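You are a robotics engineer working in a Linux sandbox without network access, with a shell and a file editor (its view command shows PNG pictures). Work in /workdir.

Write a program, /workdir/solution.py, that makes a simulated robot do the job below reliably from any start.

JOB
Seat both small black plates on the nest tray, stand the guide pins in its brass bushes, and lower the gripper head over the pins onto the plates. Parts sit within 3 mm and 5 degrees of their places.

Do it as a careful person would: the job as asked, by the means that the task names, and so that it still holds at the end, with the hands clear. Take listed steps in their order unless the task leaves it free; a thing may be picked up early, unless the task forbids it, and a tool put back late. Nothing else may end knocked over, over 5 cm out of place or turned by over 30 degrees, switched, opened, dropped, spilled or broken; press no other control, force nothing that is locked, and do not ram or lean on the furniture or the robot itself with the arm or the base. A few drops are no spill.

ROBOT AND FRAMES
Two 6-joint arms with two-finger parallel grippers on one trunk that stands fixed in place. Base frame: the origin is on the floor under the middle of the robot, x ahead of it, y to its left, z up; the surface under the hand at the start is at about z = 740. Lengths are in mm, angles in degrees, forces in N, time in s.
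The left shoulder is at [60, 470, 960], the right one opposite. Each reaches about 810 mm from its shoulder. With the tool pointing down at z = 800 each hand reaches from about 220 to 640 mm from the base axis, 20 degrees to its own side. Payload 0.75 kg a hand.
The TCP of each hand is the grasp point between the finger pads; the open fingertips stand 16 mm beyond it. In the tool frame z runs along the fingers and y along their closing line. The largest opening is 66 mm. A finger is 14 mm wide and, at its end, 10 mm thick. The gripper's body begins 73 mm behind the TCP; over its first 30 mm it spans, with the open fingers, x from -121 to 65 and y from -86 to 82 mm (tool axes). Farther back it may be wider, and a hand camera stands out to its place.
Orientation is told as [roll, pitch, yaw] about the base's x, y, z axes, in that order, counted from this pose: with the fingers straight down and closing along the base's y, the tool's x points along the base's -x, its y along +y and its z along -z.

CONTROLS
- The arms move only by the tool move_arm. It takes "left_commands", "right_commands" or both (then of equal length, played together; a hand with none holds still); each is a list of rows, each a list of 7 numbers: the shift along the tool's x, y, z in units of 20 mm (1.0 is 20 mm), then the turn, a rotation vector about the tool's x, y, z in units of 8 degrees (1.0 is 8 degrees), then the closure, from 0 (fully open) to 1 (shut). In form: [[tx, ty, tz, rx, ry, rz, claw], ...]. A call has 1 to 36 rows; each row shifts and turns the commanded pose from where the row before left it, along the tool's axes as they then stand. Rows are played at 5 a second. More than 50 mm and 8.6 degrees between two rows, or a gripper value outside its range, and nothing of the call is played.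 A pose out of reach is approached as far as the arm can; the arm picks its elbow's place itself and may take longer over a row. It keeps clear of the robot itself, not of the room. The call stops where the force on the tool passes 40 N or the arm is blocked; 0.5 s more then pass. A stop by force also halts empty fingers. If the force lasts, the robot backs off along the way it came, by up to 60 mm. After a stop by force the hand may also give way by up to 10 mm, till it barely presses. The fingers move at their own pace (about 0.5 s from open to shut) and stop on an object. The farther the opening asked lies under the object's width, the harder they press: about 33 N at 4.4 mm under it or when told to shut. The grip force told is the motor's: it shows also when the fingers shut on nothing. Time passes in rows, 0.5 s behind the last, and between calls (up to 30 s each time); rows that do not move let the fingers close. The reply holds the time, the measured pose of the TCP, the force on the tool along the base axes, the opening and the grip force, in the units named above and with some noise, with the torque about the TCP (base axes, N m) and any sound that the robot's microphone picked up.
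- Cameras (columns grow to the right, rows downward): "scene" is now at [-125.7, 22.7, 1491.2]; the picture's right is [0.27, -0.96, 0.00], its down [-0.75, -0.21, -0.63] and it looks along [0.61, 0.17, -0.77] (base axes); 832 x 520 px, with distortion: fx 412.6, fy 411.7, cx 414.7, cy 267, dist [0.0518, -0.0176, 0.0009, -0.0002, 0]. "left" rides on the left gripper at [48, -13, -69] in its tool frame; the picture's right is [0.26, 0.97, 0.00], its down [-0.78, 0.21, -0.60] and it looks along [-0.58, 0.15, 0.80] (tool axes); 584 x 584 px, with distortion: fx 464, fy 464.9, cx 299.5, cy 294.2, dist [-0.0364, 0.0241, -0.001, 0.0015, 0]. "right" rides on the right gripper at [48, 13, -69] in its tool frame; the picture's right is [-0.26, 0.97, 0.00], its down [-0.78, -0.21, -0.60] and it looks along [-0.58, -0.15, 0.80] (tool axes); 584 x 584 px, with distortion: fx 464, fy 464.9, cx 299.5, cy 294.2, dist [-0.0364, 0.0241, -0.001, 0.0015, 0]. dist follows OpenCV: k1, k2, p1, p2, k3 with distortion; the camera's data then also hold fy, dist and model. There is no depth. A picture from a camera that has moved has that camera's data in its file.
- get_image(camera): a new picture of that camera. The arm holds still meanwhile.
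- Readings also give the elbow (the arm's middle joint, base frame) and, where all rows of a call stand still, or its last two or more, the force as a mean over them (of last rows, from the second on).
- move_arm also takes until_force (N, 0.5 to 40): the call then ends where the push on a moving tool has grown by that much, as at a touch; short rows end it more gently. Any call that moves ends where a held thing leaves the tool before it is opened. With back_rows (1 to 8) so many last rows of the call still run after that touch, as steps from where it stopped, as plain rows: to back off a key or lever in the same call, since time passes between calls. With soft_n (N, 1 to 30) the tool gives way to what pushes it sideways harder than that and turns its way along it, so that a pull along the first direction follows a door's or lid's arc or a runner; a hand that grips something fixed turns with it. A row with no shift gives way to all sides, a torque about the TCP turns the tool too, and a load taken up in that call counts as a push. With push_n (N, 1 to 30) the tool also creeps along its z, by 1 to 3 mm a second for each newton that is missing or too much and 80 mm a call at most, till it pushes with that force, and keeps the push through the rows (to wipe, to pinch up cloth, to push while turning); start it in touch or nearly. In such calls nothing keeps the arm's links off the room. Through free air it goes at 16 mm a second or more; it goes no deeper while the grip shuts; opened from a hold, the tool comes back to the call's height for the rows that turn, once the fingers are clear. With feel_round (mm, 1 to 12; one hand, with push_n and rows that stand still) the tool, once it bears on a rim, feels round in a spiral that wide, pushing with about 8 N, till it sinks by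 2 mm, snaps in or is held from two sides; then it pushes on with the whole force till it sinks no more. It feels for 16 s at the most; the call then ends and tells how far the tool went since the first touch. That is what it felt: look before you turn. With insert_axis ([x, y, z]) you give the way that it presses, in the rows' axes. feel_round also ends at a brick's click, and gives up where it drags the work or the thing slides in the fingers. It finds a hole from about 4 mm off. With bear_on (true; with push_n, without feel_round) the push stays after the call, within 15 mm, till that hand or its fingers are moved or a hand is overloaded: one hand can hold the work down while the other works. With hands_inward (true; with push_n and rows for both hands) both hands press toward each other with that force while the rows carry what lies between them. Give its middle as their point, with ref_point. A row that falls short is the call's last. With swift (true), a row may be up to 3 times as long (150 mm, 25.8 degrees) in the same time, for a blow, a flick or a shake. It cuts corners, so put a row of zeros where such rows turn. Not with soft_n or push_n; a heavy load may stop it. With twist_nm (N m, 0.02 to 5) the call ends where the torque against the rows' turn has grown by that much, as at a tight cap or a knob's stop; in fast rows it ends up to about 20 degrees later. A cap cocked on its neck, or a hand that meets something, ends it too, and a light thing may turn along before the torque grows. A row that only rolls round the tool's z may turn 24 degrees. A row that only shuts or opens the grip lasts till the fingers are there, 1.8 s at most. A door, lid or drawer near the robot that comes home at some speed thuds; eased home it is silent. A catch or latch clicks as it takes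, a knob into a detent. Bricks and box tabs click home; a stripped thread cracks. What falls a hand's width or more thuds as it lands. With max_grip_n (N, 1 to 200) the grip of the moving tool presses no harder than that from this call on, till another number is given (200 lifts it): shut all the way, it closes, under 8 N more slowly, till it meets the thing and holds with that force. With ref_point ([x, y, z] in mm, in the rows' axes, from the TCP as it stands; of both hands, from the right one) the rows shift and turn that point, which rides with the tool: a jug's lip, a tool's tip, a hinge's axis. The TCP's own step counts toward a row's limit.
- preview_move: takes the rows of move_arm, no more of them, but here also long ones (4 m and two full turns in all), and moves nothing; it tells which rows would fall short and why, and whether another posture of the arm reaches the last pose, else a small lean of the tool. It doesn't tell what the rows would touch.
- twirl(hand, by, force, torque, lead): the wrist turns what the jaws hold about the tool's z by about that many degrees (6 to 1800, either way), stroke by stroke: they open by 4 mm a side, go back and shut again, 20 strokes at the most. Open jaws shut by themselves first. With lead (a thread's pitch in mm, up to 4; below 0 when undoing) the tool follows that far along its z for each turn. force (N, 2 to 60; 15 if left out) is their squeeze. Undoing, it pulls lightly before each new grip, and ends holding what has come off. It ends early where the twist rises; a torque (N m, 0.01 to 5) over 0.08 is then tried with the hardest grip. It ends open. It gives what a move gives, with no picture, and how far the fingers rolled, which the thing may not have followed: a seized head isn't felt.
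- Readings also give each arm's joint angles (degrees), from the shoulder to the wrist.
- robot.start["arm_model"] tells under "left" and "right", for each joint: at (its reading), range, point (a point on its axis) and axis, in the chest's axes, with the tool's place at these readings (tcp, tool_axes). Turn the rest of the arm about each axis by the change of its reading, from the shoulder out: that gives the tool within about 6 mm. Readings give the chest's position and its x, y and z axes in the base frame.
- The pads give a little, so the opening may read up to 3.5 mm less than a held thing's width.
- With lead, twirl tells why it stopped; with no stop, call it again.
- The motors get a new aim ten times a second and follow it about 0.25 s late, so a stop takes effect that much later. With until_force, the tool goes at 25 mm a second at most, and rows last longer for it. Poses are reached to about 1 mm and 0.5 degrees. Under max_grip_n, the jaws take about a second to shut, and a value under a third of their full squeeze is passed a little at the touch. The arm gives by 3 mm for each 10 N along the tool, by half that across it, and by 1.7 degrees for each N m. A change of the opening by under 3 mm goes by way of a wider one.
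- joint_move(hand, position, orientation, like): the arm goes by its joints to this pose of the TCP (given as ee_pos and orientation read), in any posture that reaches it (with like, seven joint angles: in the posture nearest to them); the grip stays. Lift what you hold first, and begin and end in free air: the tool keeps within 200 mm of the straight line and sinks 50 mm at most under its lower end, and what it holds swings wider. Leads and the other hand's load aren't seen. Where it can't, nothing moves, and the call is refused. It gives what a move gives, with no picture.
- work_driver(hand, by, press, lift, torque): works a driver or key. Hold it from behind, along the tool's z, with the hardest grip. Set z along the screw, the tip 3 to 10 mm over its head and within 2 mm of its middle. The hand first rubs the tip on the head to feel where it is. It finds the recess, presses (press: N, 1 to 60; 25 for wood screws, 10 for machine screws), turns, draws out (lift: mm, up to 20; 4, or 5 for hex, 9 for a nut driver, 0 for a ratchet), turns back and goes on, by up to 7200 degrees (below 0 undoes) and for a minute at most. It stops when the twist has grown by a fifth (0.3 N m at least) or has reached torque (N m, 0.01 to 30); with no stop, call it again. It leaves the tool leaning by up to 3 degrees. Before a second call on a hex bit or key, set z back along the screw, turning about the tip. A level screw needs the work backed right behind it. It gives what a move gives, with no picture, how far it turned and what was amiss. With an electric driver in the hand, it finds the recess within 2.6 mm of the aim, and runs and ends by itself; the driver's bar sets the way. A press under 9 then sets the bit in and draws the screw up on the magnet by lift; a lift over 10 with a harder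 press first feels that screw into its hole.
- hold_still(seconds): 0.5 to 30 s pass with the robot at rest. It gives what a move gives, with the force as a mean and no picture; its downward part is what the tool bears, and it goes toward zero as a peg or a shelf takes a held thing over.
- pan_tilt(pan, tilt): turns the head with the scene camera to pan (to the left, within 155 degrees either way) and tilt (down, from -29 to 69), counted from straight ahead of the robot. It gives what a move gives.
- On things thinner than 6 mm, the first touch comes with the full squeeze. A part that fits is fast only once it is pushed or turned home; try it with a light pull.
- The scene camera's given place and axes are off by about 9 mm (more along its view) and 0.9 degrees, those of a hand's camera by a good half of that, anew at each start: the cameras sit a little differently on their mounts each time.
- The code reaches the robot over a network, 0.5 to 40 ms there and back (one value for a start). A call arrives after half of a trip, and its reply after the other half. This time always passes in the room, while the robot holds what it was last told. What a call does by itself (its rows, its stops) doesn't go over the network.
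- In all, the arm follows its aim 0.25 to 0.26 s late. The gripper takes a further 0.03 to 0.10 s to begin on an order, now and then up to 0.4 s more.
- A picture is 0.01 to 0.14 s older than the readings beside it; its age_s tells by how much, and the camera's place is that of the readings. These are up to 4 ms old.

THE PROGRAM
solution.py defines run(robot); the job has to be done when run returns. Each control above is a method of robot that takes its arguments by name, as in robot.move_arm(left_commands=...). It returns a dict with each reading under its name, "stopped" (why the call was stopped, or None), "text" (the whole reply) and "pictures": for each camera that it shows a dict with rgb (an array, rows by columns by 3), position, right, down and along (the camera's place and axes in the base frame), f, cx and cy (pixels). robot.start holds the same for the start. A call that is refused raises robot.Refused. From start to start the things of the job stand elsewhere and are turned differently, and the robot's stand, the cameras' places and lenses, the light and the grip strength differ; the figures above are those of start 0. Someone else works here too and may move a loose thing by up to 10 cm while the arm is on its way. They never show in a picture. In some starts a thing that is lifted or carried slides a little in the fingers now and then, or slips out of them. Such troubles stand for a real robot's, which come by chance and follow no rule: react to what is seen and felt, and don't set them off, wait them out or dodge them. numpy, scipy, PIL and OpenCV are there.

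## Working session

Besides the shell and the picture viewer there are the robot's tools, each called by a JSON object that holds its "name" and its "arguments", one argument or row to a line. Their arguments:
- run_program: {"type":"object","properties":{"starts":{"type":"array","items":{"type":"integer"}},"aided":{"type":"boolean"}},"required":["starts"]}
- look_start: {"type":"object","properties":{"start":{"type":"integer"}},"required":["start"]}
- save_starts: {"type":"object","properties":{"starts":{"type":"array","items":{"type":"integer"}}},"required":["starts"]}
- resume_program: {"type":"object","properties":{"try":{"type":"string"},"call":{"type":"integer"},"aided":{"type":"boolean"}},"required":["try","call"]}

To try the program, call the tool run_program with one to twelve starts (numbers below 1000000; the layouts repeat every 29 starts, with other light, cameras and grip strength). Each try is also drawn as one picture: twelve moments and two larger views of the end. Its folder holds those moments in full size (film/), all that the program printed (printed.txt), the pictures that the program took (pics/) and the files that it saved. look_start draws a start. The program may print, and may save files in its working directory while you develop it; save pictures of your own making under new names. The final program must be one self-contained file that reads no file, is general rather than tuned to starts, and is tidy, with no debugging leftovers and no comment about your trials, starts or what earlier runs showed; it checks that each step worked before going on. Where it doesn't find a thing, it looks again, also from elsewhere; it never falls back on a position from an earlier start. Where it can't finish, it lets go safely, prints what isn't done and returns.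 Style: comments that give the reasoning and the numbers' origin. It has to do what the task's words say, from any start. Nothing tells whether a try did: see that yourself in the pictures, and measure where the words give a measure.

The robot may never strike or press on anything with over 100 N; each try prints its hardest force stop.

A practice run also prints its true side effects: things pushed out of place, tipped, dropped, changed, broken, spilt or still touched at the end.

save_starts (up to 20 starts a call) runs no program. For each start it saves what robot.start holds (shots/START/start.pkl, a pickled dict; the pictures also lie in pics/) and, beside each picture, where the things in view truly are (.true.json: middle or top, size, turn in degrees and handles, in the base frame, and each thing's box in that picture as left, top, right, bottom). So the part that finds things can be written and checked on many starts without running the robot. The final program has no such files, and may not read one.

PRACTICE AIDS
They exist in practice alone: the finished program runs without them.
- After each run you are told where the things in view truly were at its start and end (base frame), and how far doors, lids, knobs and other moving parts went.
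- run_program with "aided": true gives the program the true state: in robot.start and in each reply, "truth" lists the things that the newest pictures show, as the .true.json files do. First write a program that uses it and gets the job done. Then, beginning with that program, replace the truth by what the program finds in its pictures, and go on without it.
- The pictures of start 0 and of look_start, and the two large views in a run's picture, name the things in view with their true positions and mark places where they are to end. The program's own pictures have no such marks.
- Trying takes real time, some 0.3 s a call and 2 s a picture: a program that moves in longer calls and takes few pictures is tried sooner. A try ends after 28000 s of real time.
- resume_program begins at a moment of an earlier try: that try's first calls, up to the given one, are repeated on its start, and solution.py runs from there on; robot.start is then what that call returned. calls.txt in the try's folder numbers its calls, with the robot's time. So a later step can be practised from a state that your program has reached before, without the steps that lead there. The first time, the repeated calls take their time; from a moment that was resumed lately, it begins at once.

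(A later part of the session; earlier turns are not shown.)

```bash
cd /workdir; cat src/10_geom.py src/12_shapes.py src/14_things.py
```

```text
import collections
import contextlib
import copy
import functools
import itertools
import math

import cv2
import numpy as np
from scipy.optimize import least_squares
from scipy.spatial import ConvexHull
from scipy.spatial.transform import Rotation

TABLE = 740.0  # height of the bench top, from the task
UP = np.array([0.0, 0.0, 1.0])


class GiveUp(Exception):
    """The job can't be finished."""


class Mishap(Exception):
    """A step went wrong in a way that a fresh look and another try may mend."""


# ---------------------------------------------------------------- poses (4x4, mm and degrees)

def unit(v):
    return v / (np.linalg.norm(v, axis=-1, keepdims=True) + 1e-12)


def pose(rotation=np.eye(3), place=(0, 0, 0)):
    T = np.eye(4)
    T[:3, :3], T[:3, 3] = rotation, place
    return T


def shift(x, y=0.0, z=0.0):
    return pose(place=x if np.ndim(x) else (x, y, z))


def turn(x, y=0.0, z=0.0):
    """The pose of a rotation vector."""
    return pose(cv2.Rodrigues(np.radians(np.array(x if np.ndim(x) else (x, y, z), float)))[0])


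def nudge(x):
    """The pose of six numbers: a shift and a rotation vector."""
    T = turn(x[3:6])
    T[:3, 3] = x[:3]
    return T


def numbers(T):
    """The inverse of nudge."""
    return np.r_[T[:3, 3], np.degrees(Rotation.from_matrix(T[:3, :3]).as_rotvec())]


def inverse(T):
    return pose(T[:3, :3].T, -T[:3, :3].T @ T[:3, 3])


def carry(T, points):
    return np.asarray(points, float) @ T[:3, :3].T + T[:3, 3]


def angle(a, b):
    return float(np.degrees(np.arccos(np.clip(unit(a) @ unit(b), -1, 1))))


def heading(v):
    return float(np.degrees(np.arctan2(v[1], v[0])))


def gap(A, B):
    """Distance and angle between two poses."""
    d = numbers(inverse(A) @ B)
    return np.linalg.norm(d[:3]), np.linalg.norm(d[3:])


def aimed(T, axis):
    """T turned the shortest way, about its origin, so that its z runs along axis."""
    return pose(turn(unit(np.cross(T[:3, 2], axis)) * angle(T[:3, 2], axis))[:3, :3] @ T[:3, :3], T[:3, 3])


def tool_axes(azimuth, lean=0.0, roll=0.0):
    """Fingers down, then leaning toward azimuth; the hand camera is on the trailing side."""
    return turn(0, 0, azimuth) @ turn(0, -lean, 0) @ turn(roll, 0, 0) @ turn(0, 180, 0)


def about_z(a):
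    return np.array([[math.cos(a), -math.sin(a), 0], [math.sin(a), math.cos(a), 0], [0, 0, 1]])


def about_y(a):
    return np.array([[math.cos(a), 0, math.sin(a)], [0, 1, 0], [-math.sin(a), 0, math.cos(a)]])


# ---------------------------------------------------------------- shapes

class Solid:
    """A convex body. Its planes tell what lies inside it and what it hides."""
    rims = ()

    def __init__(self, corners):
        self.corners = np.array(corners, float)
        self.planes = np.unique(ConvexHull(self.corners).equations.round(5), axis=0)

    def uprights(self, eye):
        return np.zeros((0, 3))

    def hides(self, eye, points, margin):
        """Whether the body, grown by margin, stands between the eye and each point."""
        at_eye = self.planes[:, :3] @ eye + self.planes[:, 3] - margin
        rate = (points - eye) @ self.planes[:, :3].T + 1e-9
        crossing = -at_eye / rate
        enters = np.where(rate < 0, crossing, 0).max(1)
        return enters < np.where(rate > 0, crossing, 1).min(1, initial=1)


def outline(length, width, radius, spacing):
    """Points round a rectangle with rounded corners, and the direction of the line at each."""
    points, tangents = [], []
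    for quarter in range(4):
        a, b = np.array((length, width)[::-1 if quarter % 2 else 1]) / 2
        count = int(np.ceil(2 * (b - radius) / spacing))
        side = [(a, ((i + 0.5) / count * 2 - 1) * (b - radius), np.pi / 2) for i in range(count)]
        count = max(int(np.ceil(radius * np.pi / 2 / spacing)), 3) if radius else 0
        arc = [(a - radius * (1 - np.cos(w)), b - radius * (1 - np.sin(w)), w + np.pi / 2)
               for w in (np.arange(count) + 0.5) / max(count, 1) * np.pi / 2]
        R = about_z(quarter * np.pi / 2)
        points += [R @ (x, y, 0) for x, y, _ in side + arc]
        tangents += [R @ (np.cos(w), np.sin(w), 0) for _, _, w in side + arc]
    return np.array(points), np.array(tangents)


class Prism(Solid):
    """An upright box, rounded box or cylinder. rims says which of its bottom and top edges show."""

    def __init__(self, length, width, radius, bottom, top, x=0.0, y=0.0, rims="bottom top", spacing=5.0):
        self.radius = radius
        self.axes = np.array([(x + sx * (length / 2 - radius), y + sy * (width / 2 - radius), 0)
                              for sx, sy in ((1, 1), (-1, 1), (-1, -1), (1, -1))])
        arcs = [(axis, np.radians(90 * i + w)) for i, axis in enumerate(self.axes) for w in (0, 30, 60, 90)]
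        super().__init__(np.unique([axis + (radius * np.cos(w), radius * np.sin(w), z)
                                    for axis, w in arcs for z in (bottom, top)], axis=0))
        points, tangents = outline(length, width, radius, spacing)
        self.rims = [(points + (x, y, z), tangents) for name, z in (("bottom", bottom), ("top", top)) if name in rims]
        count = int((top - bottom) / spacing + 0.3)
        self.heights = bottom + (np.arange(count) + 0.5) / max(count, 1) * (top - bottom)

    def uprights(self, eye):
        """Points on the upright edges: sharp corners, or where the line of sight grazes round ones."""
        feet = list(self.axes) if not self.radius else []
        for quarter, axis in enumerate(self.axes if self.radius else []):
            away = (eye - axis)[:2]
            spread = np.degrees(np.arccos(min(self.radius / (np.linalg.norm(away) + 1e-6), 1)))
            for w in (heading(away) + spread, heading(away) - spread):
                if w % 360 // 90 == quarter:
                    feet.append(axis + about_z(np.radians(w)) @ (self.radius, 0, 0))
        return np.array([foot + UP * z for foot in feet for z in self.heights]).reshape(-1, 3)


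def cylinder(diameter, bottom, top, x=0.0, y=0.0, **options):
    return Prism(diameter, diameter, diameter / 2, bottom, top, x, y, **options)


def mark(length, width, radius, z, x=0.0, y=0.0, spacing=5.0):
    """A level outline on a surface: a bore's mouth, a change of colour or a drawn line."""
    points, tangents = outline(length, width, radius, spacing)
    return points + (x, y, z), tangents


def segment(a, b, count):
    a, b = np.array(a, float), np.array(b, float)
    return np.linspace(a, b, count + 2)[1:-1], np.tile(unit(b - a), (count, 1))


def lattice(low, high, spacing):
    """Points that fill a box."""
    steps = [np.linspace(a, b, int(np.ceil(abs(b - a) / spacing)) + 1) for a, b in zip(low, high)]
    return np.array(list(itertools.product(*steps)))


class Shape:
    """A thing as prisms, with further edges (marks) and thin dark lines on it."""

    def __init__(self, name, solids, marks=(), lines=()):
        self.name, self.solids = name, solids
        curves = [rim for solid in solids for rim in solid.rims] + list(marks) + list(lines)
        self.points, self.tangents = (np.vstack(part) for part in zip(*curves))
        self.is_line = np.arange(len(self.points)) >= len(self.points) - sum(len(p) for p, _ in lines)
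        self.corners = np.vstack([solid.corners for solid in solids])
        self.middle = (self.corners.min(0) + self.corners.max(0)) / 2
        self.cloud = np.vstack([lattice(solid.corners.min(0), solid.corners.max(0), 9) for solid in solids])

    def distance(self, points):
        """About how far the nearest of these points is from the shape."""
        return min((points @ solid.planes[:, :3].T + solid.planes[:, 3]).max(1).min() for solid in self.solids)

    def hides(self, eye, points, margin):
        return np.any([solid.hides(eye, points, margin) for solid in self.solids], axis=0)

    def edges(self, eye):
        """The edge points that can be seen from eye, their directions, and which are on lines."""
        uprights = np.vstack([solid.uprights(eye) for solid in self.solids])
        points = np.vstack([self.points, uprights])
        tangents = np.vstack([self.tangents, np.tile(UP, (len(uprights), 1))])
        seen = ~self.hides(eye, points, -0.25)
        return points[seen], tangents[seen], np.r_[self.is_line, np.zeros(len(uprights), bool)][seen]


class Thing:
    """A shape at a pose."""

    def __init__(self, shape, T, score=0.0):
        self.shape, self.pose, self.score = shape, T, score

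    @property
    def middle(self):
        return carry(self.pose, self.shape.middle)

    @property
    def corners(self):
        return carry(self.pose, self.shape.corners)

    @property
    def cloud(self):
        return carry(self.pose, self.shape.cloud)

    def hides(self, eye, points, margin):
        back = inverse(self.pose)
        return self.shape.hides(carry(back, eye), carry(back, points), margin)


# The things of the job, measured in pictures from several sides. Each stands on its z = 0.
NEST_Y, BUSH_Y, BUSH_TOP = 32.0, 84.0, 34.0
TRAY = Shape(
    "tray",
    [Prism(114.5, 199.2, 0, 0, 13.5, rims="top", spacing=8)]
    + [Prism(89, 43.5, 5, 13.5, 28, y=y, rims="", spacing=99) for y in (-NEST_Y, NEST_Y)]
    + [Prism(85, 38.8, 4, 28, 31.3, y=y, rims="top") for y in (-NEST_Y, NEST_Y)]
    + [cylinder(20.2, 13.5, BUSH_TOP, y=y, rims="top", spacing=3) for y in (-BUSH_Y, BUSH_Y)],
    marks=[mark(5.8, 5.8, 2.9, 31.3, y=y) for y in (-NEST_Y, NEST_Y)]
    + [mark(13.6, 13.6, 6.8, BUSH_TOP, y=y) for y in (-BUSH_Y, BUSH_Y)],
    lines=[mark(75, 29, 3.5, 31.3, y=y) for y in (-NEST_Y, NEST_Y)])

# Black glass with a bright bevel. The sides mirror what is round them, so their foot doesn't show.
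PLATE = Shape("plate", [Prism(92.3, 46.2, 6, 0, 6.8, rims="top", spacing=4),
                        Prism(89.8, 43.6, 4.8, 6.8, 8, rims="top", spacing=4)])
PIN_LENGTH, PIN_FLOOR, PIN_X = 94.0, 5.0, 25.0  # and where a pin's foot stands in the block
# Both ends taper over 3 mm. They tell where along its axis the pin is, so they get many points.
PIN = Shape("pin", [cylinder(12, 3.2, PIN_LENGTH - 3.2, spacing=3), cylinder(8.4, 0, PIN_LENGTH, rims="", spacing=199)],
            marks=[mark(8.4, 8.4, 4.2, z, spacing=1.5) for z in (0, PIN_LENGTH)])
BLOCK = Shape("pin block", [Prism(100, 40, 0, 0, 25)])
# A beam with a bush at each end, two cups bolted under it, and a block with a knob on top.
BEAM_Z, GRIP_Z = 34.0, 61.0  # the beam's underside, and the block's middle
HEAD = Shape(
    "head",
    [Prism(196, 29.8, 0, BEAM_Z, 41.7, spacing=6), Prism(43.8, 39.8, 0, 41.7, 79.8), cylinder(33.7, 79.8, 90.8, rims="top")]
    + [cylinder(21, 41.7, 53.6, x, rims="top", spacing=3) for x in (-BUSH_Y, BUSH_Y)]
    + [cylinder(21.6, 0, 2.5, x, rims="bottom", spacing=3) for x in (-NEST_Y, NEST_Y)]
    + [cylinder(12, 2.5, 47, x, rims="", spacing=99) for x in (-NEST_Y, NEST_Y)]
    + [cylinder(6, 47, 53, x, rims="", spacing=99) for x in (-NEST_Y, NEST_Y)],
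    marks=[mark(14.7, 14.7, 7.35, 53.6, x) for x in (-BUSH_Y, BUSH_Y)]
    + [mark(15.7, 15.7, 7.85, BEAM_Z, x) for x in (-BUSH_Y, BUSH_Y)])
# Other loose things on the bench, which the hands have to miss.
STAND = Shape("stand", [Prism(140, 48, 0, 0, 5, rims="top")] + [Prism(16, 40, 0, 5, 42, x, rims="top") for x in (-58, 58)])
REST = Shape("rest", [Prism(150, 75, 0, 0, 4, rims="top")] + [Prism(150, 7.6, 0, 4, 16, y=y, rims="top") for y in (-28, 28)])
CASE = Shape("case", [Prism(98, 52, 0, 0, 16)])
# Where the parts belong in the tray's frame, in the order of the job.
# A plate is hollow and drops over its nest's boss onto the ledge; a pin stands on the tray's base.
PLACES = {PLATE: [shift(0, y, 28) for y in (NEST_Y, -NEST_Y)], PIN: [shift(0, y, 13.5) for y in (BUSH_Y, -BUSH_Y)],
          HEAD: [shift(0, 0, 36) @ turn(0, 0, 90)]}
WEIGHTS = {PLATE: 0.05, PIN: 0.08, HEAD: 0.44}  # kg, from the force readings
```

```bash
cd /workdir; cat src/16_vision.py src/17_find.py src/18_hand.py
```

```text
# ---------------------------------------------------------------- pictures

class View:
    """A picture with the lens's distortion taken out, and the pose of its camera."""

    def __init__(self, shot, camera):
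        self.focal, self.centre = np.array([shot["f"], shot["fy"]]), np.array([shot["cx"], shot["cy"]])
        K = np.array([[shot["f"], 0, shot["cx"]], [0, shot["fy"], shot["cy"]], [0, 0, 1]])
        self.size = np.array(shot["rgb"].shape[1::-1])
        maps = cv2.initUndistortRectifyMap(K, np.array(shot["dist"], float), None, K, self.size, cv2.CV_32FC1)
        self.rgb = cv2.remap(shot["rgb"], *maps, cv2.INTER_CUBIC, borderMode=cv2.BORDER_REPLICATE)
        self.smooth = cv2.GaussianBlur(self.rgb.astype("f4"), (0, 0), 0.7)
        self.camera = camera
        self.uncover()

    def at(self, camera):
        view = copy.copy(self)
        view.camera = camera
        return view

    def uncover(self):
        self.clear = np.zeros(self.size[::-1], "u1")  # where the picture isn't covered by a hand
        self.clear[4:-4, 4:-4] = 1

    def cover(self, corners, margin=7):
        """Blank out a convex body, given by its corners in the camera's frame."""
        near = 4.0
        front, back = corners[corners[:, 2] >= near], corners[corners[:, 2] < near]
        cuts = [a + (b - a) * (a[2] - near) / (a[2] - b[2]) for a in front for b in back]
        if len(front):
            hull = cv2.convexHull(self.project(np.array([*front, *cuts]), np.eye(4)).round().astype("i4"))
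            cv2.fillConvexPoly(self.clear, hull, 0)
            cv2.polylines(self.clear, [hull], True, 0, 2 * margin)

    def project(self, points, to_camera=None):
        p = carry(inverse(self.camera) if to_camera is None else to_camera, points)
        return p[..., :2] / np.maximum(p[..., 2:], 1) * self.focal + self.centre

    def rays(self, pixels):
        flat = (np.asarray(pixels, float) - self.centre) / self.focal
        return np.concatenate([flat, np.ones_like(flat[..., :1])], -1) @ self.camera[:3, :3].T

    def shows(self, pixels):
        u, v = np.moveaxis(np.clip(pixels.round(), 0, self.size - 1).astype(int), -1, 0)
        return self.clear[v, u] > 0

    def colours(self, pixels):
        return cv2.remap(self.smooth, np.atleast_3d(pixels).astype("f4"), None, cv2.INTER_LINEAR)

    def seek(self, pixels, normals, is_line, reach):
        """The clearest edges (or dark lines) along each pixel's normal: how far off, and how clear (0 to 1)."""
        steps = np.arange(-reach - 2.5, reach + 2.6, 0.5)
        track = pixels[:, None] + normals[:, None] * steps[:, None]
        along = (normals[:, ::-1] * (-1, 1))[:, None]
        profile = sum(self.colours(track + k * along) for k in (-1, 0, 1)) / 3
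        grey = profile.mean(2)
        contrast = np.linalg.norm(profile[:, 5:-3] - profile[:, 3:-5], axis=2)
        groove = np.minimum(grey[:, 8:], grey[:, :-8]) / 2 + (grey[:, 8:] + grey[:, :-8]) / 4 - grey[:, 4:-4]
        strength = np.where(is_line[:, None], groove, contrast)
        before, at, after = strength[:, :-2], strength[:, 1:-1], strength[:, 2:]
        peaks = np.where((at >= before) & (at > after) & (at > FAINTEST_EDGE), at, 0)
        offsets = steps[5:-5] + (before - after) / np.minimum(before - 2 * at + after, -1e-6) / 4
        best = np.arange(len(pixels))[:, None], np.argsort(-peaks)[:, :4]
        return np.clip(offsets[best], -reach, reach), peaks[best] / (peaks[best] + 2 * FAINTEST_EDGE)

    def match(self, shape, to_camera, reach, others=()):
        """A shape's edge points in sight, their pixels and normals, and the edges seen near each."""
        points, tangents, is_line = shape.edges(inverse(to_camera)[:3, 3])
        pixels = self.project(points, to_camera)
        seen = self.shows(pixels)
        for other in others:
            seen &= ~other.hides(self.camera[:3, 3], carry(self.camera @ to_camera, points), 0.0)
        points, pixels = points[seen], pixels[seen]
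        normals = unit(self.project(points + 0.1 * tangents[seen], to_camera) - pixels)[:, ::-1] * (1, -1)
        edges = self.seek(pixels, normals, is_line[seen], reach) if seen.any() else np.zeros((2, 0, 4))
        return points, pixels, normals, *edges


FAINTEST_EDGE = 4.0  # grey levels over a pixel; the cameras' grain stays under this once smoothed


def fit(shape, views, placed, spread, reaches, others=()):
    """Pull a shape's edges onto those in the views. Returns the best numbers x and their covariance.

    placed(x) gives the shape's pose in each camera, and x is expected to be zero within spread.
    Edges are sought within each of the reaches (pixels) in turn. A bevel or a shadow puts a
    second edge beside the right one, so each round climbs from many starts and keeps the best.
    """
    x, prior = np.zeros(len(spread)), np.diag(1 / np.array(spread, float) ** 2)
    starts = np.random.default_rng(0).normal(size=(24, len(x))) * np.linspace(0, 1.5, 24)[:, None] ** 0.5
    for reach in reaches:
        poses, parts = [placed(x + 1e-3 * e) for e in np.eye(len(x))], []
        for i, (view, T) in enumerate(zip(views, placed(x))):
            points, pixels, normals, offsets, clear = view.match(shape, T, reach, others)
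            moved = np.array([view.project(points, p[i]) for p in poses]) - pixels
            parts.append([a[clear[:, 0] > 0] for a in ((moved * normals).sum(2).T / 1e-3, offsets, clear)])
        J, offsets, clear = (np.vstack(part).astype("f4") for part in zip(*parts))
        width, worth = max(reach / 5, 0.6), 0.2  # neighbouring points err alike: five are worth one
        scatter = np.linalg.inv(J.T @ J * len(x) / (len(J) + 1) / (0.4 * reach) ** 2 + prior)
        steps = starts @ np.linalg.cholesky(scatter).T
        climb = np.linalg.inv(0.7 * worth * J.T @ J / width ** 2 + prior)
        for _ in range(12):
            misses = (offsets.T[:, None] - steps.astype("f4") @ J.T) / np.float32(width)
            likely = clear.T[:, None] * np.exp(-0.5 * np.minimum(misses ** 2, 40))
            total = likely.sum(0) + np.float32(0.15)  # a point may also have no edge of its own
            merit = worth * np.log(total).sum(1) - 0.5 * (x + steps) ** 2 @ prior.diagonal()
            steps = steps + (worth / width * ((likely * misses).sum(0) / total) @ J - (x + steps) @ prior) @ climb
        x = x + steps[merit.argmax()]
    weight = 1 - 0.15 / total[merit.argmax()]
    return x, np.linalg.inv(J.T @ (J * weight[:, None]) + prior)


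def agreement(thing, views, others=()):
    """The share of a thing's edge points in sight that lie on an edge in the views, and their number."""
    hits = []
    for view in views:
        offsets, clear = view.match(thing.shape, inverse(view.camera) @ thing.pose, 2.0, others)[3:]
        hits += list(((np.abs(offsets) < 1) & (clear > 0)).any(1))
    return sum(hits) / (len(hits) + 5), len(hits)


def refine(thing, views, reaches=(10, 5, 2.5), spread=(8, 8, 8, 8, 8, 8), others=()):
    """The thing at the pose near its own that fits the views best.

    Of several views each may be aimed a little off, as the joint readings are rounded.
    """
    pivot, slack = shift(thing.middle), [0.15, 0.15] * len(views) if len(views) > 1 else []

    def moved(x):
        return pivot @ nudge(x) @ inverse(pivot) @ thing.pose

    def cameras(x):
        return [view.camera @ turn(*x[6 + 2 * i:8 + 2 * i], 0) if slack else view.camera for i, view in enumerate(views)]

    x, covariance = fit(thing.shape, views, lambda x: [inverse(camera) @ moved(x) for camera in cameras(x)],
                        [*spread, *slack], reaches, others)
    found = Thing(thing.shape, moved(x))
    found.score, found.support = agreement(found, [view.at(camera) for view, camera in zip(views, cameras(x))], others)
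    found.doubt = np.sqrt(np.diag(covariance))[:6]
    return found


class EdgeMap:
    """A grid over the bench: how well the views agree on a level edge, by direction, height and place.

    An edge in a picture may lie at any height along its line of sight, but only at its true
    height does it fall into the same cell from all sides.
    """
    CELL = np.array([3.0, 3.0, 4.0])
    DIRECTIONS = 16

    def __init__(self, views, low, high):
        self.low = np.array(low, float)
        self.count = np.ceil((high - self.low) / self.CELL).astype(int) + 1
        nx, ny, nz = self.count
        centres = self.low + self.CELL * np.moveaxis(np.mgrid[:nx:2, :ny:2, :nz], 0, -1)
        total, seen = np.zeros((self.DIRECTIONS, nx, ny, nz), "f4"), np.full((nx, ny, nz), 0.8, "f4")
        for view in views:
            total += self.edges(view)
            seen += view.shows(view.project(centres)).repeat(2, 0).repeat(2, 1)[:nx, :ny]
        # Print and clutter have edges in all directions; taking off the mean keeps them from fitting anything.
        total = (total - total.mean(0)) / seen
        self.grid = np.ascontiguousarray(np.moveaxis(100 * total, 3, 1)).astype("i2")

    def edges(self, view):
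        dx, dy = (cv2.Sobel(view.smooth, cv2.CV_32F, *order) for order in ((1, 0), (0, 1)))
        thin = cv2.Canny(dx.astype("i2"), dy.astype("i2"), 4 * FAINTEST_EDGE, 8 * FAINTEST_EDGE, L2gradient=True)
        v, u = np.nonzero(thin * view.clear)
        colour = (dx[v, u] ** 2 + dy[v, u] ** 2).argmax(1)
        pixels, tangents = np.c_[u, v], unit(np.c_[-dy[v, u, colour], dx[v, u, colour]])
        rays = view.rays(pixels)
        direction = self.direction(np.cross(np.cross(rays, view.rays(pixels + tangents)), UP))
        eye, heights = view.camera[:3, 3], self.low[2] + self.CELL[2] * np.arange(self.count[2])
        length = (heights[:, None] - eye[2]) / np.minimum(rays[:, 2], -1e-3)
        cells = np.round((eye + length[..., None] * rays - self.low) / self.CELL).astype(int)
        inside = ((cells >= 0) & (cells < self.count)).all(2) & (length > 0)
        hits = np.zeros((self.DIRECTIONS, *self.count), "u1")
        hits[(np.broadcast_to(direction, inside.shape)[inside], *cells[inside].T)] = 100
        flat = hits.reshape(-1, *self.count[1:])
        hits = np.maximum(flat, cv2.dilate(flat, np.ones((3, 3))) // 10 * 7).reshape(hits.shape)
        hits = np.maximum(hits, np.maximum(np.roll(hits, 1, 0), np.roll(hits, -1, 0)) // 10 * 7)
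        return hits * np.float32(0.01)

    def direction(self, tangents):
        half_turns = np.arctan2(tangents[:, 1], tangents[:, 0]) / np.pi
        return np.round(half_turns * self.DIRECTIONS).astype(int) % self.DIRECTIONS

    def erase(self, thing):
        """Take out the edges of a thing that is known."""
        for solid in thing.shape.solids:
            cells = np.round((carry(thing.pose, solid.corners) - self.low) / self.CELL).astype("i4")
            inside = cv2.fillConvexPoly(np.zeros(self.count[:2], "u1"), cv2.convexHull(cells[:, 1::-1].copy()), 1)
            self.grid[:, max(cells[:, 2].min() - 3, 0):cells[:, 2].max() + 1, cv2.dilate(inside, None) > 0] = 0

    def search(self, shape, rests, count, yaws=(0, 360), apart=12.0):
        """The likeliest poses of a shape, best first. rests are its poses but for x, y and yaw.

        Its edges count in four groups, one for each side, and all have to fit: else any long
        line, such as a mat's border, would pass for half a thing.
        """
        size = np.linalg.norm(shape.corners - shape.middle, axis=1).max()
        pad, (nx, ny, nz) = int(size / self.CELL[0]) + 2, self.count
        grid = np.pad(self.grid, ((0, 0), (0, 0), (pad, pad), (pad, pad)))
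        best, which, tried = np.zeros((nx, ny), "f4"), np.zeros((nx, ny), int), []
        for rest in rests:
            rest = shift(-carry(rest, shape.middle) * (1, 1, 0)) @ rest
            points, tangents, _ = shape.edges(carry(inverse(rest), (0, 0, 3000)))
            points, tangents = carry(rest, points), tangents @ rest[:3, :3].T
            sides = np.where(np.abs(tangents[:, 0]) > 0.7, points[:, 1] > 0, 2 + (points[:, 0] > 0))
            groups = [np.flatnonzero((sides == side) & (np.abs(tangents[:, 2]) < 0.5)) for side in range(4)]
            groups = [group[::len(group) // 22 + 1] for group in groups]
            for yaw in np.arange(*yaws, np.degrees(1.6 * self.CELL[0] / size)):
                T, product = turn(0, 0, yaw), np.ones((nx, ny), "f4")
                cells = np.round((carry(T, points) - UP * self.low[2]) / self.CELL).astype(int) + (pad, pad, 0)
                directions = self.direction(tangents @ T[:3, :3].T)
                for group in groups:
                    total = np.zeros((nx, ny), "i2")
                    for (x, y, z), d in zip(cells[group].tolist(), directions[group].tolist()):
                        if 0 <= z < nz:
                            total += grid[d, z, x:x + nx, y:y + ny]
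                    product *= np.maximum(total * np.float32(0.01 / len(group)), 0) + 0.03
                which[product > best] = len(tried)
                np.maximum(best, product, out=best)
                tried.append(T @ rest)
        found = []
        for _ in range(count):
            x, y = map(int, np.unravel_index(best.argmax(), best.shape))
            place = shift(*(self.low + self.CELL * (x, y, 0))[:2])
            found.append(Thing(shape, place @ tried[which[x, y]], best[x, y] ** 0.25))
            cv2.circle(best, (y, x), int(apart / self.CELL[0]), 0, -1)
        return found


# ---------------------------------------------------------------- finding things

def resting(shape, height, about_x=0.0, about_y=0.0):
    """A shape's pose with its middle at a height over the bench, and tilted."""
    return shift(0, 0, TABLE + height) @ turn(about_x, about_y, 0) @ shift(-shape.middle)


# How each thing may lie. A plate may be propped on a rib or a case by its end or by its side.
RESTS = {
    HEAD: [resting(HEAD, 45.4), resting(HEAD, 49, 0, 5), resting(HEAD, 53), resting(HEAD, 20, 90)],
    PLATE: [resting(PLATE, z) for z in (4, 20)] + [resting(PLATE, 12, 0, 11), resting(PLATE, 16, 0, 17),
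                                                   resting(PLATE, 13, 21), resting(PLATE, 8, 8)],
    PIN: [resting(PIN, 6, 0, 90)],
    **{shape: [shift(0, 0, TABLE)] for shape in (BLOCK, CASE, REST, STAND)}}
# And after a fall: anyhow on the tray or on other things.
ODD_RESTS = {
    HEAD: [resting(HEAD, z, *tilt) for z in (24, 32, 40, 50, 58) for tilt in ((90, 0), (70, 0), (110, 0), (90, 10), (90, -10))]
    + [resting(HEAD, z, *tilt) for z in (52, 60, 68, 76, 82) for tilt in ((0, 0), (0, 12), (20, 0))],
    PLATE: [resting(PLATE, z, *tilt) for z in range(12, 45, 4) for tilt in ((0, 0), (0, 10), (0, 22), (15, 0), (35, 0))],
    PIN: [resting(PIN, z, 0, 90 + tilt) for z in range(10, 45, 4) for tilt in (0, 10, 20, 30)]}


def grounded(thing):
    """The thing, raised if its fit has sunk it into the bench."""
    thing.pose = shift(0, 0, max(TABLE - thing.corners[:, 2].min(), 0)) @ thing.pose
    return thing


def showing(thing, views, most=5):
    """The views that show a thing best: much of it, and from near."""
    shares = [view.shows(view.project(thing.corners)).mean() for view in views]
    worth = [share / np.linalg.norm(view.camera[:3, 3] - thing.middle) for share, view in zip(shares, views)]
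    return [views[i] for i in np.argsort(worth)[::-1] if shares[i] > 0.4][:most]


def find(shape, rests, edges, views, others, doubted):
    """The thing of this shape that fits the views best, or None if none fits well.

    In the edge map's best guesses, real things have 0.75 to 0.98 of their edges borne out,
    and mistaken ones seldom over 0.6. Where a mistake was made before, it takes more.
    """
    spread = (6, 6, 4, 8, 8, 6) if shape in (HEAD, PLATE, PIN) else (6, 6, 1, 0.3, 0.3, 6)
    best = Thing(shape, np.eye(4), 0.65)
    for guess in edges.search(shape, rests, 12):
        if best.score < 0.85 and showing(guess, views):
            found = refine(guess, showing(guess, views), (8, 4, 2), spread, others)
            sunk = min(other.shape.distance(carry(inverse(other.pose), found.cloud)) for other in others) < -5
            known = any(other.shape is shape and np.linalg.norm(other.middle - found.middle) < 8
                        for other in others + (doubted if found.score < 0.8 else []))
            if found.score > best.score and found.support > 80 and not sunk and not known:
                best = found
    return best if best.score > 0.65 else None


# ---------------------------------------------------------------- the hand, in the tool frame

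OPENING = 66.0
FINGERTIP = 16.0
PAD = 7.5  # half a pad's width, from touching the bench with the hand leaning either way


def finger_section(z, width, side):
    """A finger's corners at one z. It is a wedge, measured in the hand cameras' pictures."""
    back = FINGERTIP - max(z, -40.0)
    return [(x, side * (width / 2 + y), z) for x in (-1.4 - 0.36 * back, 8.4 + 0.22 * back)
            for y in (0.0, 1.9 + 0.45 * back)]


def fingers(width):
    """The two fingers, with the edges that stand out against the bench in the hand's own pictures."""
    solids, edges = [], []
    for side in (1, -1):
        solids.append(Solid([c for z in (FINGERTIP, -40, -73) for c in finger_section(z, width, side)]))
        y, z = width / 2 - 0.15, FINGERTIP - 0.4
        edges += [segment((8.4, side * y, z), (-1.4, side * y, z), 10),
                  segment((-1.4, side * y, z), (-12.2, side * (y + 3), z - 30), 25),
                  segment((8.4, side * (y + 1.9), z), (12.2, side * (y + 10.9), z - 20), 20)]
    return Shape("fingers", solids, edges), Shape("fingers' edges", [Solid(np.eye(4)[:, :3])], edges)


@functools.lru_cache
def finger_points(width):
    """Points all over both fingers, on their pads, and on the lobes at their roots."""
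    sections = np.array([finger_section(z, width, side) for side in (1, -1) for z in (16, 13, 10, *range(6, -73, -6))])
    lobes = [lattice((34, side * width / 2, -62), (34, side * (width / 2 + 26), -38), 13) for side in (1, -1)]
    pads = [lattice((-PAD, side * width / 2, 4), (0, side * (width / 2 + 2), FINGERTIP), 4) for side in (1, -1)]
    return np.vstack([(sections + np.roll(sections, k, 1)).reshape(-1, 3) / 2 for k in range(3)] + lobes + pads)


# Within the spans that the task gives: the rail, the bracket on one side of it, the camera
# on the other, and the wrist behind them.
HAND_BOXES = [((-26, -86, -112), (26, 86, -73)), ((-121, -32, -150), (-26, 32, -95)),
              ((26, -28, -92), (67, 28, -58)), ((-40, -40, -235), (40, 40, -112))]
HAND_POINTS = np.vstack([lattice(low, high, 18) for low, high in HAND_BOXES])


def camera_mount(side):
    """The hand camera, as given in the task."""
    s = 1 if side == "left" else -1
    axes = [[0.256 * s, -0.7758, -0.5768], [0.9667, 0.2055 * s, 0.1527 * s], [0.0, -0.5966, 0.8025]]
    return pose(Rotation.from_matrix(axes).as_matrix(), (48, -13 * s, -69))
```

```bash
cd /workdir; cat src/19_linkage.py src/20_arm.py src/30_room.py
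```

```text
# ---------------------------------------------------------------- an arm's kinematics
# Lengths and joint ranges are those of robot.start["arm_model"].

SHOULDER = {"left": np.array([60.0, 470.0, 960.0]), "right": np.array([60.0, -470.0, 960.0])}
UPPER_ARM, FOREARM, HAND = np.array([60.0, 0.0, 300.0]), 300.0, 199.7
# The ranges less a margin. The elbow is straight at 11 degrees and the wrist at 0: near these
# a small step of the tool takes a large one of the joints.
JOINT_MIN = np.array([-170, -100, 26, -120, 14, -170])
JOINT_MAX = np.array([170, 68, 168, 120, 122, 170])
# The mass (kg) that the upper arm, the forearm and the hand each carry at their end, for an arm of this build.
CARRIED = np.array([2.08, 1.21, 0.41])
# The shoulder holds any load, but raises only so much moment (kg m): briskly, surely if slowly, and at best.
EASY_MOMENT, SURE_MOMENT, MOST_MOMENT = 1.05, 1.12, 1.2


class Linkage:
    """An arm and its camera as they truly are: as given, but for errors that differ at each start."""
    # The usual size of these errors: the shoulder's pose, the joints' zeros, the camera's mount.
    ERRORS = np.array([6, 2.5, 1.5, 0.25, 0.45, 0.01, 0.7, 0.5, 0.5, 2.5, 2.5, 2.5, 3, 3, 7, 0.4, 0.4, 0.4])

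    def __init__(self, side):
        self.side = side
        # The arms mirror each other, so the joints that turn about a link count the other way on the left.
        self.sense = np.array([-1, 1, 1, -1, 1, -1]) if side == "left" else np.ones(6)
        self.given_mount = camera_mount(side)
        self.tune(np.zeros(18))

    def tune(self, errors):
        self.errors = errors
        self.base = shift(SHOULDER[self.side]) @ nudge(errors[:6])
        self.offsets = errors[6:12]
        self.mount = self.given_mount @ nudge(errors[12:])

    def links(self, q):
        """Elbow, wrist and tool pose at the true joint angles q."""
        a = np.radians(q) * self.sense
        R = self.base[:3, :3] @ about_z(a[0]) @ about_y(a[1])
        elbow = self.base[:3, 3] + R @ UPPER_ARM
        R = R @ about_y(a[2])
        wrist = elbow + FOREARM * R[:, 2]
        R = R @ about_z(a[3]) @ about_y(a[4]) @ about_z(a[5])
        return elbow, wrist, pose(R, wrist + HAND * R[:, 2])

    def forward(self, q):
        return self.links(q)[2]

    def moment(self, q, load):
        """What the arm and its load (a thing in the tool frame, or None) weigh on the shoulder."""
        elbow, wrist, tool = self.links(q)
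        links = np.diff([self.base[:3, 3], elbow, wrist, tool[:3, 3]], axis=0)
        lever = CARRIED @ links + (WEIGHTS[load.shape] * (carry(tool, load.middle) - self.base[:3, 3]) if load else 0)
        return lever[:2] @ unit((links[0] + links[1])[:2]) / 1000

    def eye(self, reading):
        """The camera's pose at these joint readings."""
        return self.forward(reading + self.offsets) @ self.mount

    def solve(self, T, slack=0.0):
        """True joint angles, elbow up, for a tool pose; None where it is out of comfortable reach."""
        x, y, z = ((T[:3, 3] - HAND * T[:3, 2] - self.base[:3, 3]) @ self.base[:3, :3]).tolist()
        d, upper, kink = math.hypot(x, y, z), math.hypot(*UPPER_ARM), math.atan2(UPPER_ARM[0], UPPER_ARM[2])
        if not 50 < d < upper + FOREARM:
            return None
        waist = math.atan2(y, x)
        shoulder = math.acos(z / d) - math.acos((upper ** 2 + d ** 2 - FOREARM ** 2) / (2 * upper * d)) - kink
        elbow = math.pi + kink - math.acos((upper ** 2 + FOREARM ** 2 - d ** 2) / (2 * upper * FOREARM))
        M = (self.base[:3, :3] @ about_z(waist) @ about_y(shoulder + elbow)).T @ T[:3, :3]
        wrist = math.atan2(M[1, 2], M[0, 2]), math.acos(min(max(M[2, 2], -1), 1)), math.atan2(M[2, 1], -M[2, 0])
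        q = np.degrees([waist, shoulder, elbow, *wrist]) * self.sense
        inside = (q - self.offsets >= JOINT_MIN - slack) & (q - self.offsets <= JOINT_MAX + slack)
        return q if inside.all() else None


# ---------------------------------------------------------------- moving an arm

# How far the arm's weight drags the shoulder and elbow below their aim.
SAG = np.array([0.0, 0.6, 0.35, 0.0, 0.0, 0.0])
# What a miss counts: sideways in full, height and tilt little, as things are set down by feel,
# and a degree of yaw what it makes at the head's bushes.
MISS_WEIGHTS = np.array([1.0, 1.0, 0.3, 0.6, 0.6, 1.5])
TOUCH = 10.0  # N: over what friction mostly puts into the force reading during a short move


class Arm(Linkage):
    """One arm, moved in true poses."""

    def __init__(self, robot, side):
        super().__init__(side)
        self.robot, self.given = robot, Linkage(side)
        self.wound = np.zeros(6)  # how far each joint's aim is ahead of it, within the dead band
        self.claw = 0.0
        self.load = None  # what the hand holds, with its pose in the tool frame
        self.holding = 0.0  # the opening when it was gripped
        self.take(robot.start)

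    def take(self, reply):
        self.reply = reply
        # The third of the seven joints is fixed. The angles are less noisy than the pose reading.
        self.reading = np.delete(np.array(reply[self.side + "_joint angles"], float), 2)
        self.width = reply[self.side + "_gripper_width"]
        self.force = np.array(reply[self.side + "_force"], float)
        return reply

    @property
    def q(self):
        return self.reading + self.offsets

    @property
    def tool(self):
        return self.forward(self.q)

    @property
    def cloud(self):
        """Points on the hand and its load."""
        return np.vstack([HAND_POINTS, finger_points(self.width)] + ([self.load.cloud] if self.load else []))

    def lost(self):
        """Whether the fingers have shut on the place of what they held."""
        return self.load is not None and self.width < min(self.holding - 4, 6)

    def dead_band(self, q):
        """Half the play that friction gives each joint, from stepping the arm to and fro.

        The shoulder's grows with the load on it, and so with the hand's distance.
        """
        distance = np.linalg.norm((self.forward(q)[:3, 3] - SHOULDER[self.side])[:2])
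        return np.array([0.12, 0.22 + 0.00105 * distance, 0.42, 0.1, 0.1, 0.1])

    def rest(self):
        """Wait till the joints stand still."""
        for _ in range(8):
            before = self.reading
            self.take(self.robot.hold_still(seconds=0.5))
            if np.abs(self.reading - before).max() < 0.15:
                return

    def send(self, rows, **options):
        return self.take(self.robot.move_arm(**{self.side + "_commands": rows}, **options))

    def play(self, path, rest=1, **options):
        """Run through true joint angles. Each joint is aimed a dead band ahead, so that it follows.

        Rows count from the commanded pose, which is never told, so they are built as steps from
        where the arm is read to be. Returns False if the move was stopped.
        """
        begin = last = self.q
        aim, rows = self.given.forward(self.reading + self.wound - SAG), []
        for q in path:
            band, shoulder = self.dead_band(q), (last + self.wound)[1]
            self.wound = np.clip(self.wound + 15 * (q - last), -band, band)
            goal = self.given.forward(q - self.offsets + self.wound - SAG)
            step = numbers(inverse(aim) @ goal)
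            rise = (shoulder - (q + self.wound)[1]) / 0.4 if self.moment(last, self.load) > EASY_MOMENT else 0
            parts = int(max(np.linalg.norm(step[:3]) / 48, np.linalg.norm(step[3:]) / 8.4, rise)) + 1
            for i in range(parts):
                row = numbers(inverse(nudge(step * i / parts)) @ nudge(step * (i + 1) / parts))
                rows.append([*map(float, row / [20, 20, 20, 8, 8, 8]), self.claw])
            last, aim = q, goal
        rows += [[0.0] * 6 + [self.claw]] * rest
        for first in range(0, len(rows), 36):
            if self.send(rows[first:first + 36], **options)["stopped"]:
                self.wound = np.zeros(6)
                return False
        if np.abs(last - begin).max() < 3:
            self.wound = np.clip(self.wound + last - self.q, -band, band)
        return True

    def line(self, goal, step=25.0, **options):
        """Go straight to a pose, step mm a row."""
        here = self.tool
        spin = numbers(goal @ inverse(here))[3:]
        way = goal[:3, 3] - here[:3, 3]
        count = int(max(np.linalg.norm(way) / step, np.linalg.norm(spin) / 6)) + 1
        path = [self.solve(shift(here[:3, 3] + way * t) @ turn(spin * t) @ pose(here[:3, :3]), slack=8)
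                for t in np.arange(1, count + 1) / count]
        if any(q is None for q in path):
            raise Mishap("a straight move leaves the %s arm's reach" % self.side)
        return self.play(path, **options)

    def lift(self, height):
        """Go straight up to a height. Where the shoulder is overloaded the elbow does it, and the hand tilts a little."""
        for _ in range(3):
            here, path = self.tool, [self.q]
            across = unit(np.cross(UP, here[:3, 3] - SHOULDER[self.side]))
            for z in np.linspace(here[2, 3], height, int(abs(height - here[2, 3]) / 8) + 2)[1:]:
                tilts = (self.solve(shift(*here[:2, 3], z) @ turn(across * tilt) @ pose(here[:3, :3]), slack=8)
                         for tilt in np.arange(0, 20, 0.25))
                path += itertools.islice((q for q in tilts if q is not None and self.manages(path[-1], q)), 1)
            if height - here[2, 3] < 5 or len(path) == 1 or not self.play(path[1:]):
                return

    def withdraw(self, distance):
        """Back away along the fingers; where the reach ends, straight up."""
        here = self.tool
        way = (self.solve(here @ shift(0, 0, -back), slack=8) for back in np.arange(distance, 0, -10)[::-1])
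        self.play(list(itertools.takewhile(lambda q: q is not None, way)) or [self.q])
        self.lift(here[2, 3] - distance * here[2, 2] - 5)

    def manages(self, begin, end, moment=SURE_MOMENT):
        """Whether the shoulder is strong enough for this small step."""
        return end[1] > begin[1] - 0.02 or self.moment(end, self.load) < moment

    def miss(self, q, goal, point):
        T = self.forward(q)
        return MISS_WEIGHTS * np.r_[carry(T, point) - carry(goal, point), numbers(T @ inverse(goal))[3:]]

    def correct(self, goal, point, **options):
        """One step toward a pose near by, for a point of the tool's frame.

        The big joints stick, so they are left alone when nearly right, and the wrist makes up for them.
        """
        q, want = self.q, self.solve(goal, slack=8)
        if want is None:
            raise Mishap("a place lies beyond the %s arm's reach" % self.side)
        q = np.where(np.abs(want - q) > (0.12, 0.17, 0.22, 0, 0, 0), want, q)
        q[3:] = least_squares(lambda wrist: self.miss(np.r_[q[:3], wrist], goal, point), q[3:], max_nfev=4).x
        return self.play([q], **options)

    def settle(self, goal, point=(0, 0, 0), tolerance=0.8, tries=8):
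        """Take out what friction left over."""
        for _ in range(tries):
            if np.linalg.norm(self.miss(self.q, goal, point)) < tolerance or not self.correct(goal, point):
                return

    def sink(self, goal, point):
        """Go down to a pose, or till something bears the load. Friction too can stop the hand, so it tries harder."""
        for force in (TOUCH, 1.5 * TOUCH, 2 * TOUCH):
            before = carry(self.tool, point)[2]
            self.line(goal, step=4, until_force=force)
            height = carry(self.tool, point)[2]
            note('  sink', self.miss(self.q, goal, point) / MISS_WEIGHTS, self.force)  # DEV
            if height < carry(goal, point)[2] + 3.5 or self.lost() or force > TOUCH and height > before - 1:
                return

    def feel(self, radius):
        """Press the load down lightly and feel round for its hole."""
        self.send([[0.0] * 6 + [self.claw]] * 3, push_n=5, feel_round=radius, insert_axis=(-self.tool[2, :3]).tolist())
        self.wound = np.zeros(6)

    def open(self, width, **options):
        self.claw = float(np.clip(1 - width / OPENING, 0, 1))
        self.send([[0.0] * 6 + [self.claw]] * 3, **options)

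    def swing(self, q, step=40.0):
        """Go to the joint angles q, all joints together, starting and ending gently."""
        begin = self.q
        poses = [self.forward(begin + (q - begin) * t) for t in np.linspace(0, 1, 9)]
        length, turned = np.sum([gap(a, b) for a, b in zip(poses, poses[1:])], axis=0)
        count = int(max(length / step, turned / 7)) + 2
        pace = np.minimum(np.minimum(np.arange(count) + 1, count - np.arange(count)), 2.0)
        return self.play([begin + (q - begin) * t for t in np.cumsum(pace) / pace.sum()], rest=2)


# ---------------------------------------------------------------- keeping clear of things

FAR = 2000.0
# What stands round the work area, as boxes (x from, x to, y from, y to, height) from the tray's middle,
# measured in the pictures: the wall, a sign on the right, the valves, their base and their leads.
BOXES = [(540, FAR, -FAR, FAR, 900), (328, FAR, -FAR, -440, 320), (144, 290, 224, FAR, 53), (130, 300, 206, FAR, 13),
         (-FAR, 130, 188, FAR, 18)]
SIGN = [(x, y, z) for x, z in ((328, 0), (528, 330), (FAR, 330), (FAR, 0)) for y in (143, FAR)]  # it leans back
PLATFORM = (200.0, 95.0)  # the robot's own deck: its front edge, and its height over the bench


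def furniture(tray):
    """The fixed things, as the corners of convex bodies."""
    bodies = [lattice((x0, y0, 0), (x1, y1, height), 3 * FAR) for x0, x1, y0, y1, height in BOXES] + [np.array(SIGN)]
    return ([body + (*tray.pose[:2, 3], TABLE) for body in bodies]
            + [lattice((-FAR, -FAR, TABLE), (PLATFORM[0], FAR, TABLE + PLATFORM[1]), 3 * FAR)]
            + [cylinder(250, 0, 60).corners + shoulder for shoulder in SHOULDER.values()])


class Relief:
    """The height of what stands on the bench, on a grid. A hand is free while it stays above it."""
    CELL, LOW, HIGH = 2.0, np.array([0.0, -800.0]), np.array([1000.0, 800.0])

    def __init__(self, things, bodies=()):
        self.height = np.full(self.cells(self.HIGH)[::-1], TABLE, "f4")
        self.grown = {}
        for corners in [carry(thing.pose, solid.corners) for thing in things for solid in thing.shape.solids] + list(bodies):
            self.add(corners)

    def cells(self, points):
        return np.round((points[..., :2] - self.LOW) / self.CELL).astype("i4")

    def add(self, corners):
        """Raise the grid to the top of a convex body."""
        inside = cv2.fillConvexPoly(np.zeros(self.height.shape, "u1"), cv2.convexHull(self.cells(corners)), 1)
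        rows, columns = np.nonzero(inside)
        planes = Solid(corners).planes
        planes = planes[planes[:, 2] > 0.5]
        places = np.c_[columns, rows] * self.CELL + self.LOW
        top = ((-planes[:, 3] - places @ planes[:, :2].T) / planes[:, 2]).min(1, initial=corners[:, 2].max())
        self.height[rows, columns] = np.maximum(self.height[rows, columns], top)

    def under(self, points, margin):
        """The greatest height within margin of each point."""
        if margin not in self.grown:
            size = 2 * round(margin / self.CELL) + 1
            self.grown[margin] = cv2.dilate(self.height, cv2.getStructuringElement(cv2.MORPH_ELLIPSE, (size, size)))
        cells = np.clip(self.cells(points), 0, np.array(self.height.shape[::-1]) - 1)
        return self.grown[margin][cells[..., 1], cells[..., 0]]

    def clearance(self, points, margin, floor=0.0):
        """How far the points stay above all that is within margin, and above a floor over the bench."""
        return float((points[..., 2] - np.maximum(self.under(points, margin), TABLE + floor)).min())


def arm_points(arm, q, cloud):
    """The hand's cloud at these joint angles, and points along the underside of the forearm."""
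    elbow, wrist, tool = arm.links(q)
    return np.vstack([carry(tool, cloud), np.linspace(wrist, elbow, 8)[:-2] - 40 * UP])


def levelled(thing):
    """A thing's pose, turned about its middle onto its nearest side and set on the bench."""
    axis = max([*thing.pose[:3, :3].T, *-thing.pose[:3, :3].T], key=lambda axis: axis[2])
    T = shift(thing.middle) @ turn(unit(np.cross(axis, UP)) * angle(axis, UP)) @ shift(-thing.middle) @ thing.pose
    return shift(0, 0, TABLE - carry(T, thing.shape.corners)[:, 2].min()) @ T


class Ways:
    """Free ways for an arm, with what it holds, from where it is."""

    def __init__(self, arm, relief, moment=SURE_MOMENT):
        self.arm, self.relief, self.moment, self.cloud = arm, relief, moment, arm.cloud

    def room(self, q, margin, floor=0.0):
        return self.relief.clearance(arm_points(self.arm, q, self.cloud), margin, floor)

    def free(self, a, b, margin, least, floor=0.0):
        path = np.linspace(a, b, int(np.abs(b - a) @ (1, 1, 1, 0.4, 0.4, 0.25)) + 2)
        return (all(self.arm.manages(*step, self.moment) for step in zip(path, path[1:]))
                and all(self.room(q, margin, floor) >= least for q in path))

    def raised(self, q, floor, outward):
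        """Postures over q that are well clear. Raising the shoulder, and folding the elbow if need be, lifts any hand."""
        least = min(self.room(q, 6) - 2, 6)
        options = [q + (0, -lift, fold * lift, 0, -fold * lift / 2, 0) for lift in (0, 3, 6, 10, 15, 22, 30, 40)
                   for fold in ((0, 1) if lift else (0,))]
        return [o for o in options if o[2] < JOINT_MAX[2] and self.room(o, 16, floor) >= 16
                and self.free(*(q, o)[::1 if outward else -1], 6, least)]

    def unburdened(self):
        """Ways to where the shoulder can rise: up by the elbow, then the hand tucked in by the wrist and the elbow."""
        arm, least = self.arm, min(self.room(self.arm.q, 6) - 2, 6)
        ways = itertools.product(range(0, 36, 5), range(0, 80, 8), range(0, 25, 6))
        for up, tuck, fold in sorted(ways, key=lambda way: np.dot(way, (2, 1, 2))):
            high = arm.q + (0, 0, -up, 0, up, 0)
            tucked = high + (0, 0, fold, 0, tuck, 0)
            if (high[2] > 16 and tucked[4] < JOINT_MAX[4] + 6 and arm.moment(tucked, arm.load) < self.moment - 0.01
                    and self.free(arm.q, high, 6, least) and self.free(high, tucked, 6, least)
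                    and (not tuck or self.room(tucked, 16) > 25)):
                yield [high, tucked]

    def route(self, end, floor):
        """Joint angles to pass on the way to end, or None.

        The first and last stretch may be as tight as the ends are; the rest stays above floor.
        """
        landings = self.raised(end, floor, False)
        for first in itertools.islice(self.unburdened(), 6):
            ways = itertools.product(self.raised(first[-1], floor, True), landings)
            for a, b in sorted(ways, key=lambda way: np.abs(way[0] - first[-1]).sum() + np.abs(way[1] - end).sum()):
                if self.free(a, b, 16, 16, floor):
                    way = [self.arm.q, *first, a, b, end]
                    return [q for before, q in zip(way, way[1:]) if (q != before).any()] or [end]
        return None

    def skims(self, T):
        """Whether the load can lie on the bench at this tool pose, clear of other things and in reach."""
        points = carry(T, self.cloud)
        points[:, 2] = np.maximum(points[:, 2] - 8, TABLE)
        return self.relief.clearance(points, 10) > -0.5 and self.arm.solve(T, slack=4) is not None

    def haul(self):
        """The best way to draw the load in along the bench, or None if none eases the shoulder.

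        It is the joint angles to swing aside to, and the tool's poses from there down and inward.
        """
        arm, least, best = self.arm, np.inf, None
        for swing in range(-24, 25, 3):
            aside = arm.q + (swing, 0, 0, 0, 0, 0)
            begin = levelled(Thing(arm.load.shape, arm.forward(aside) @ arm.load.pose)) @ inverse(arm.load.pose)
            if not self.skims(begin) or swing and not self.free(arm.q, aside, 8, 6):
                continue
            for bearing in range(-60, 61, 15):
                inward = about_z(np.radians(bearing)) @ unit((SHOULDER[arm.side] - begin[:3, 3]) * (1, 1, 0))
                for distance in range(10, 200, 10):
                    end = shift(inward * distance) @ begin
                    if not self.skims(end):
                        break
                    moments = [arm.moment(arm.solve(T, slack=4), arm.load) for T in (begin, end)]
                    cost = max(moments[1], EASY_MOMENT - 0.03) + distance / 4000 + abs(swing) / 1000
                    if moments[1] < moments[0] - 0.04 and cost < least:
                        least, best = cost, (aside, begin, end)
        return best
```

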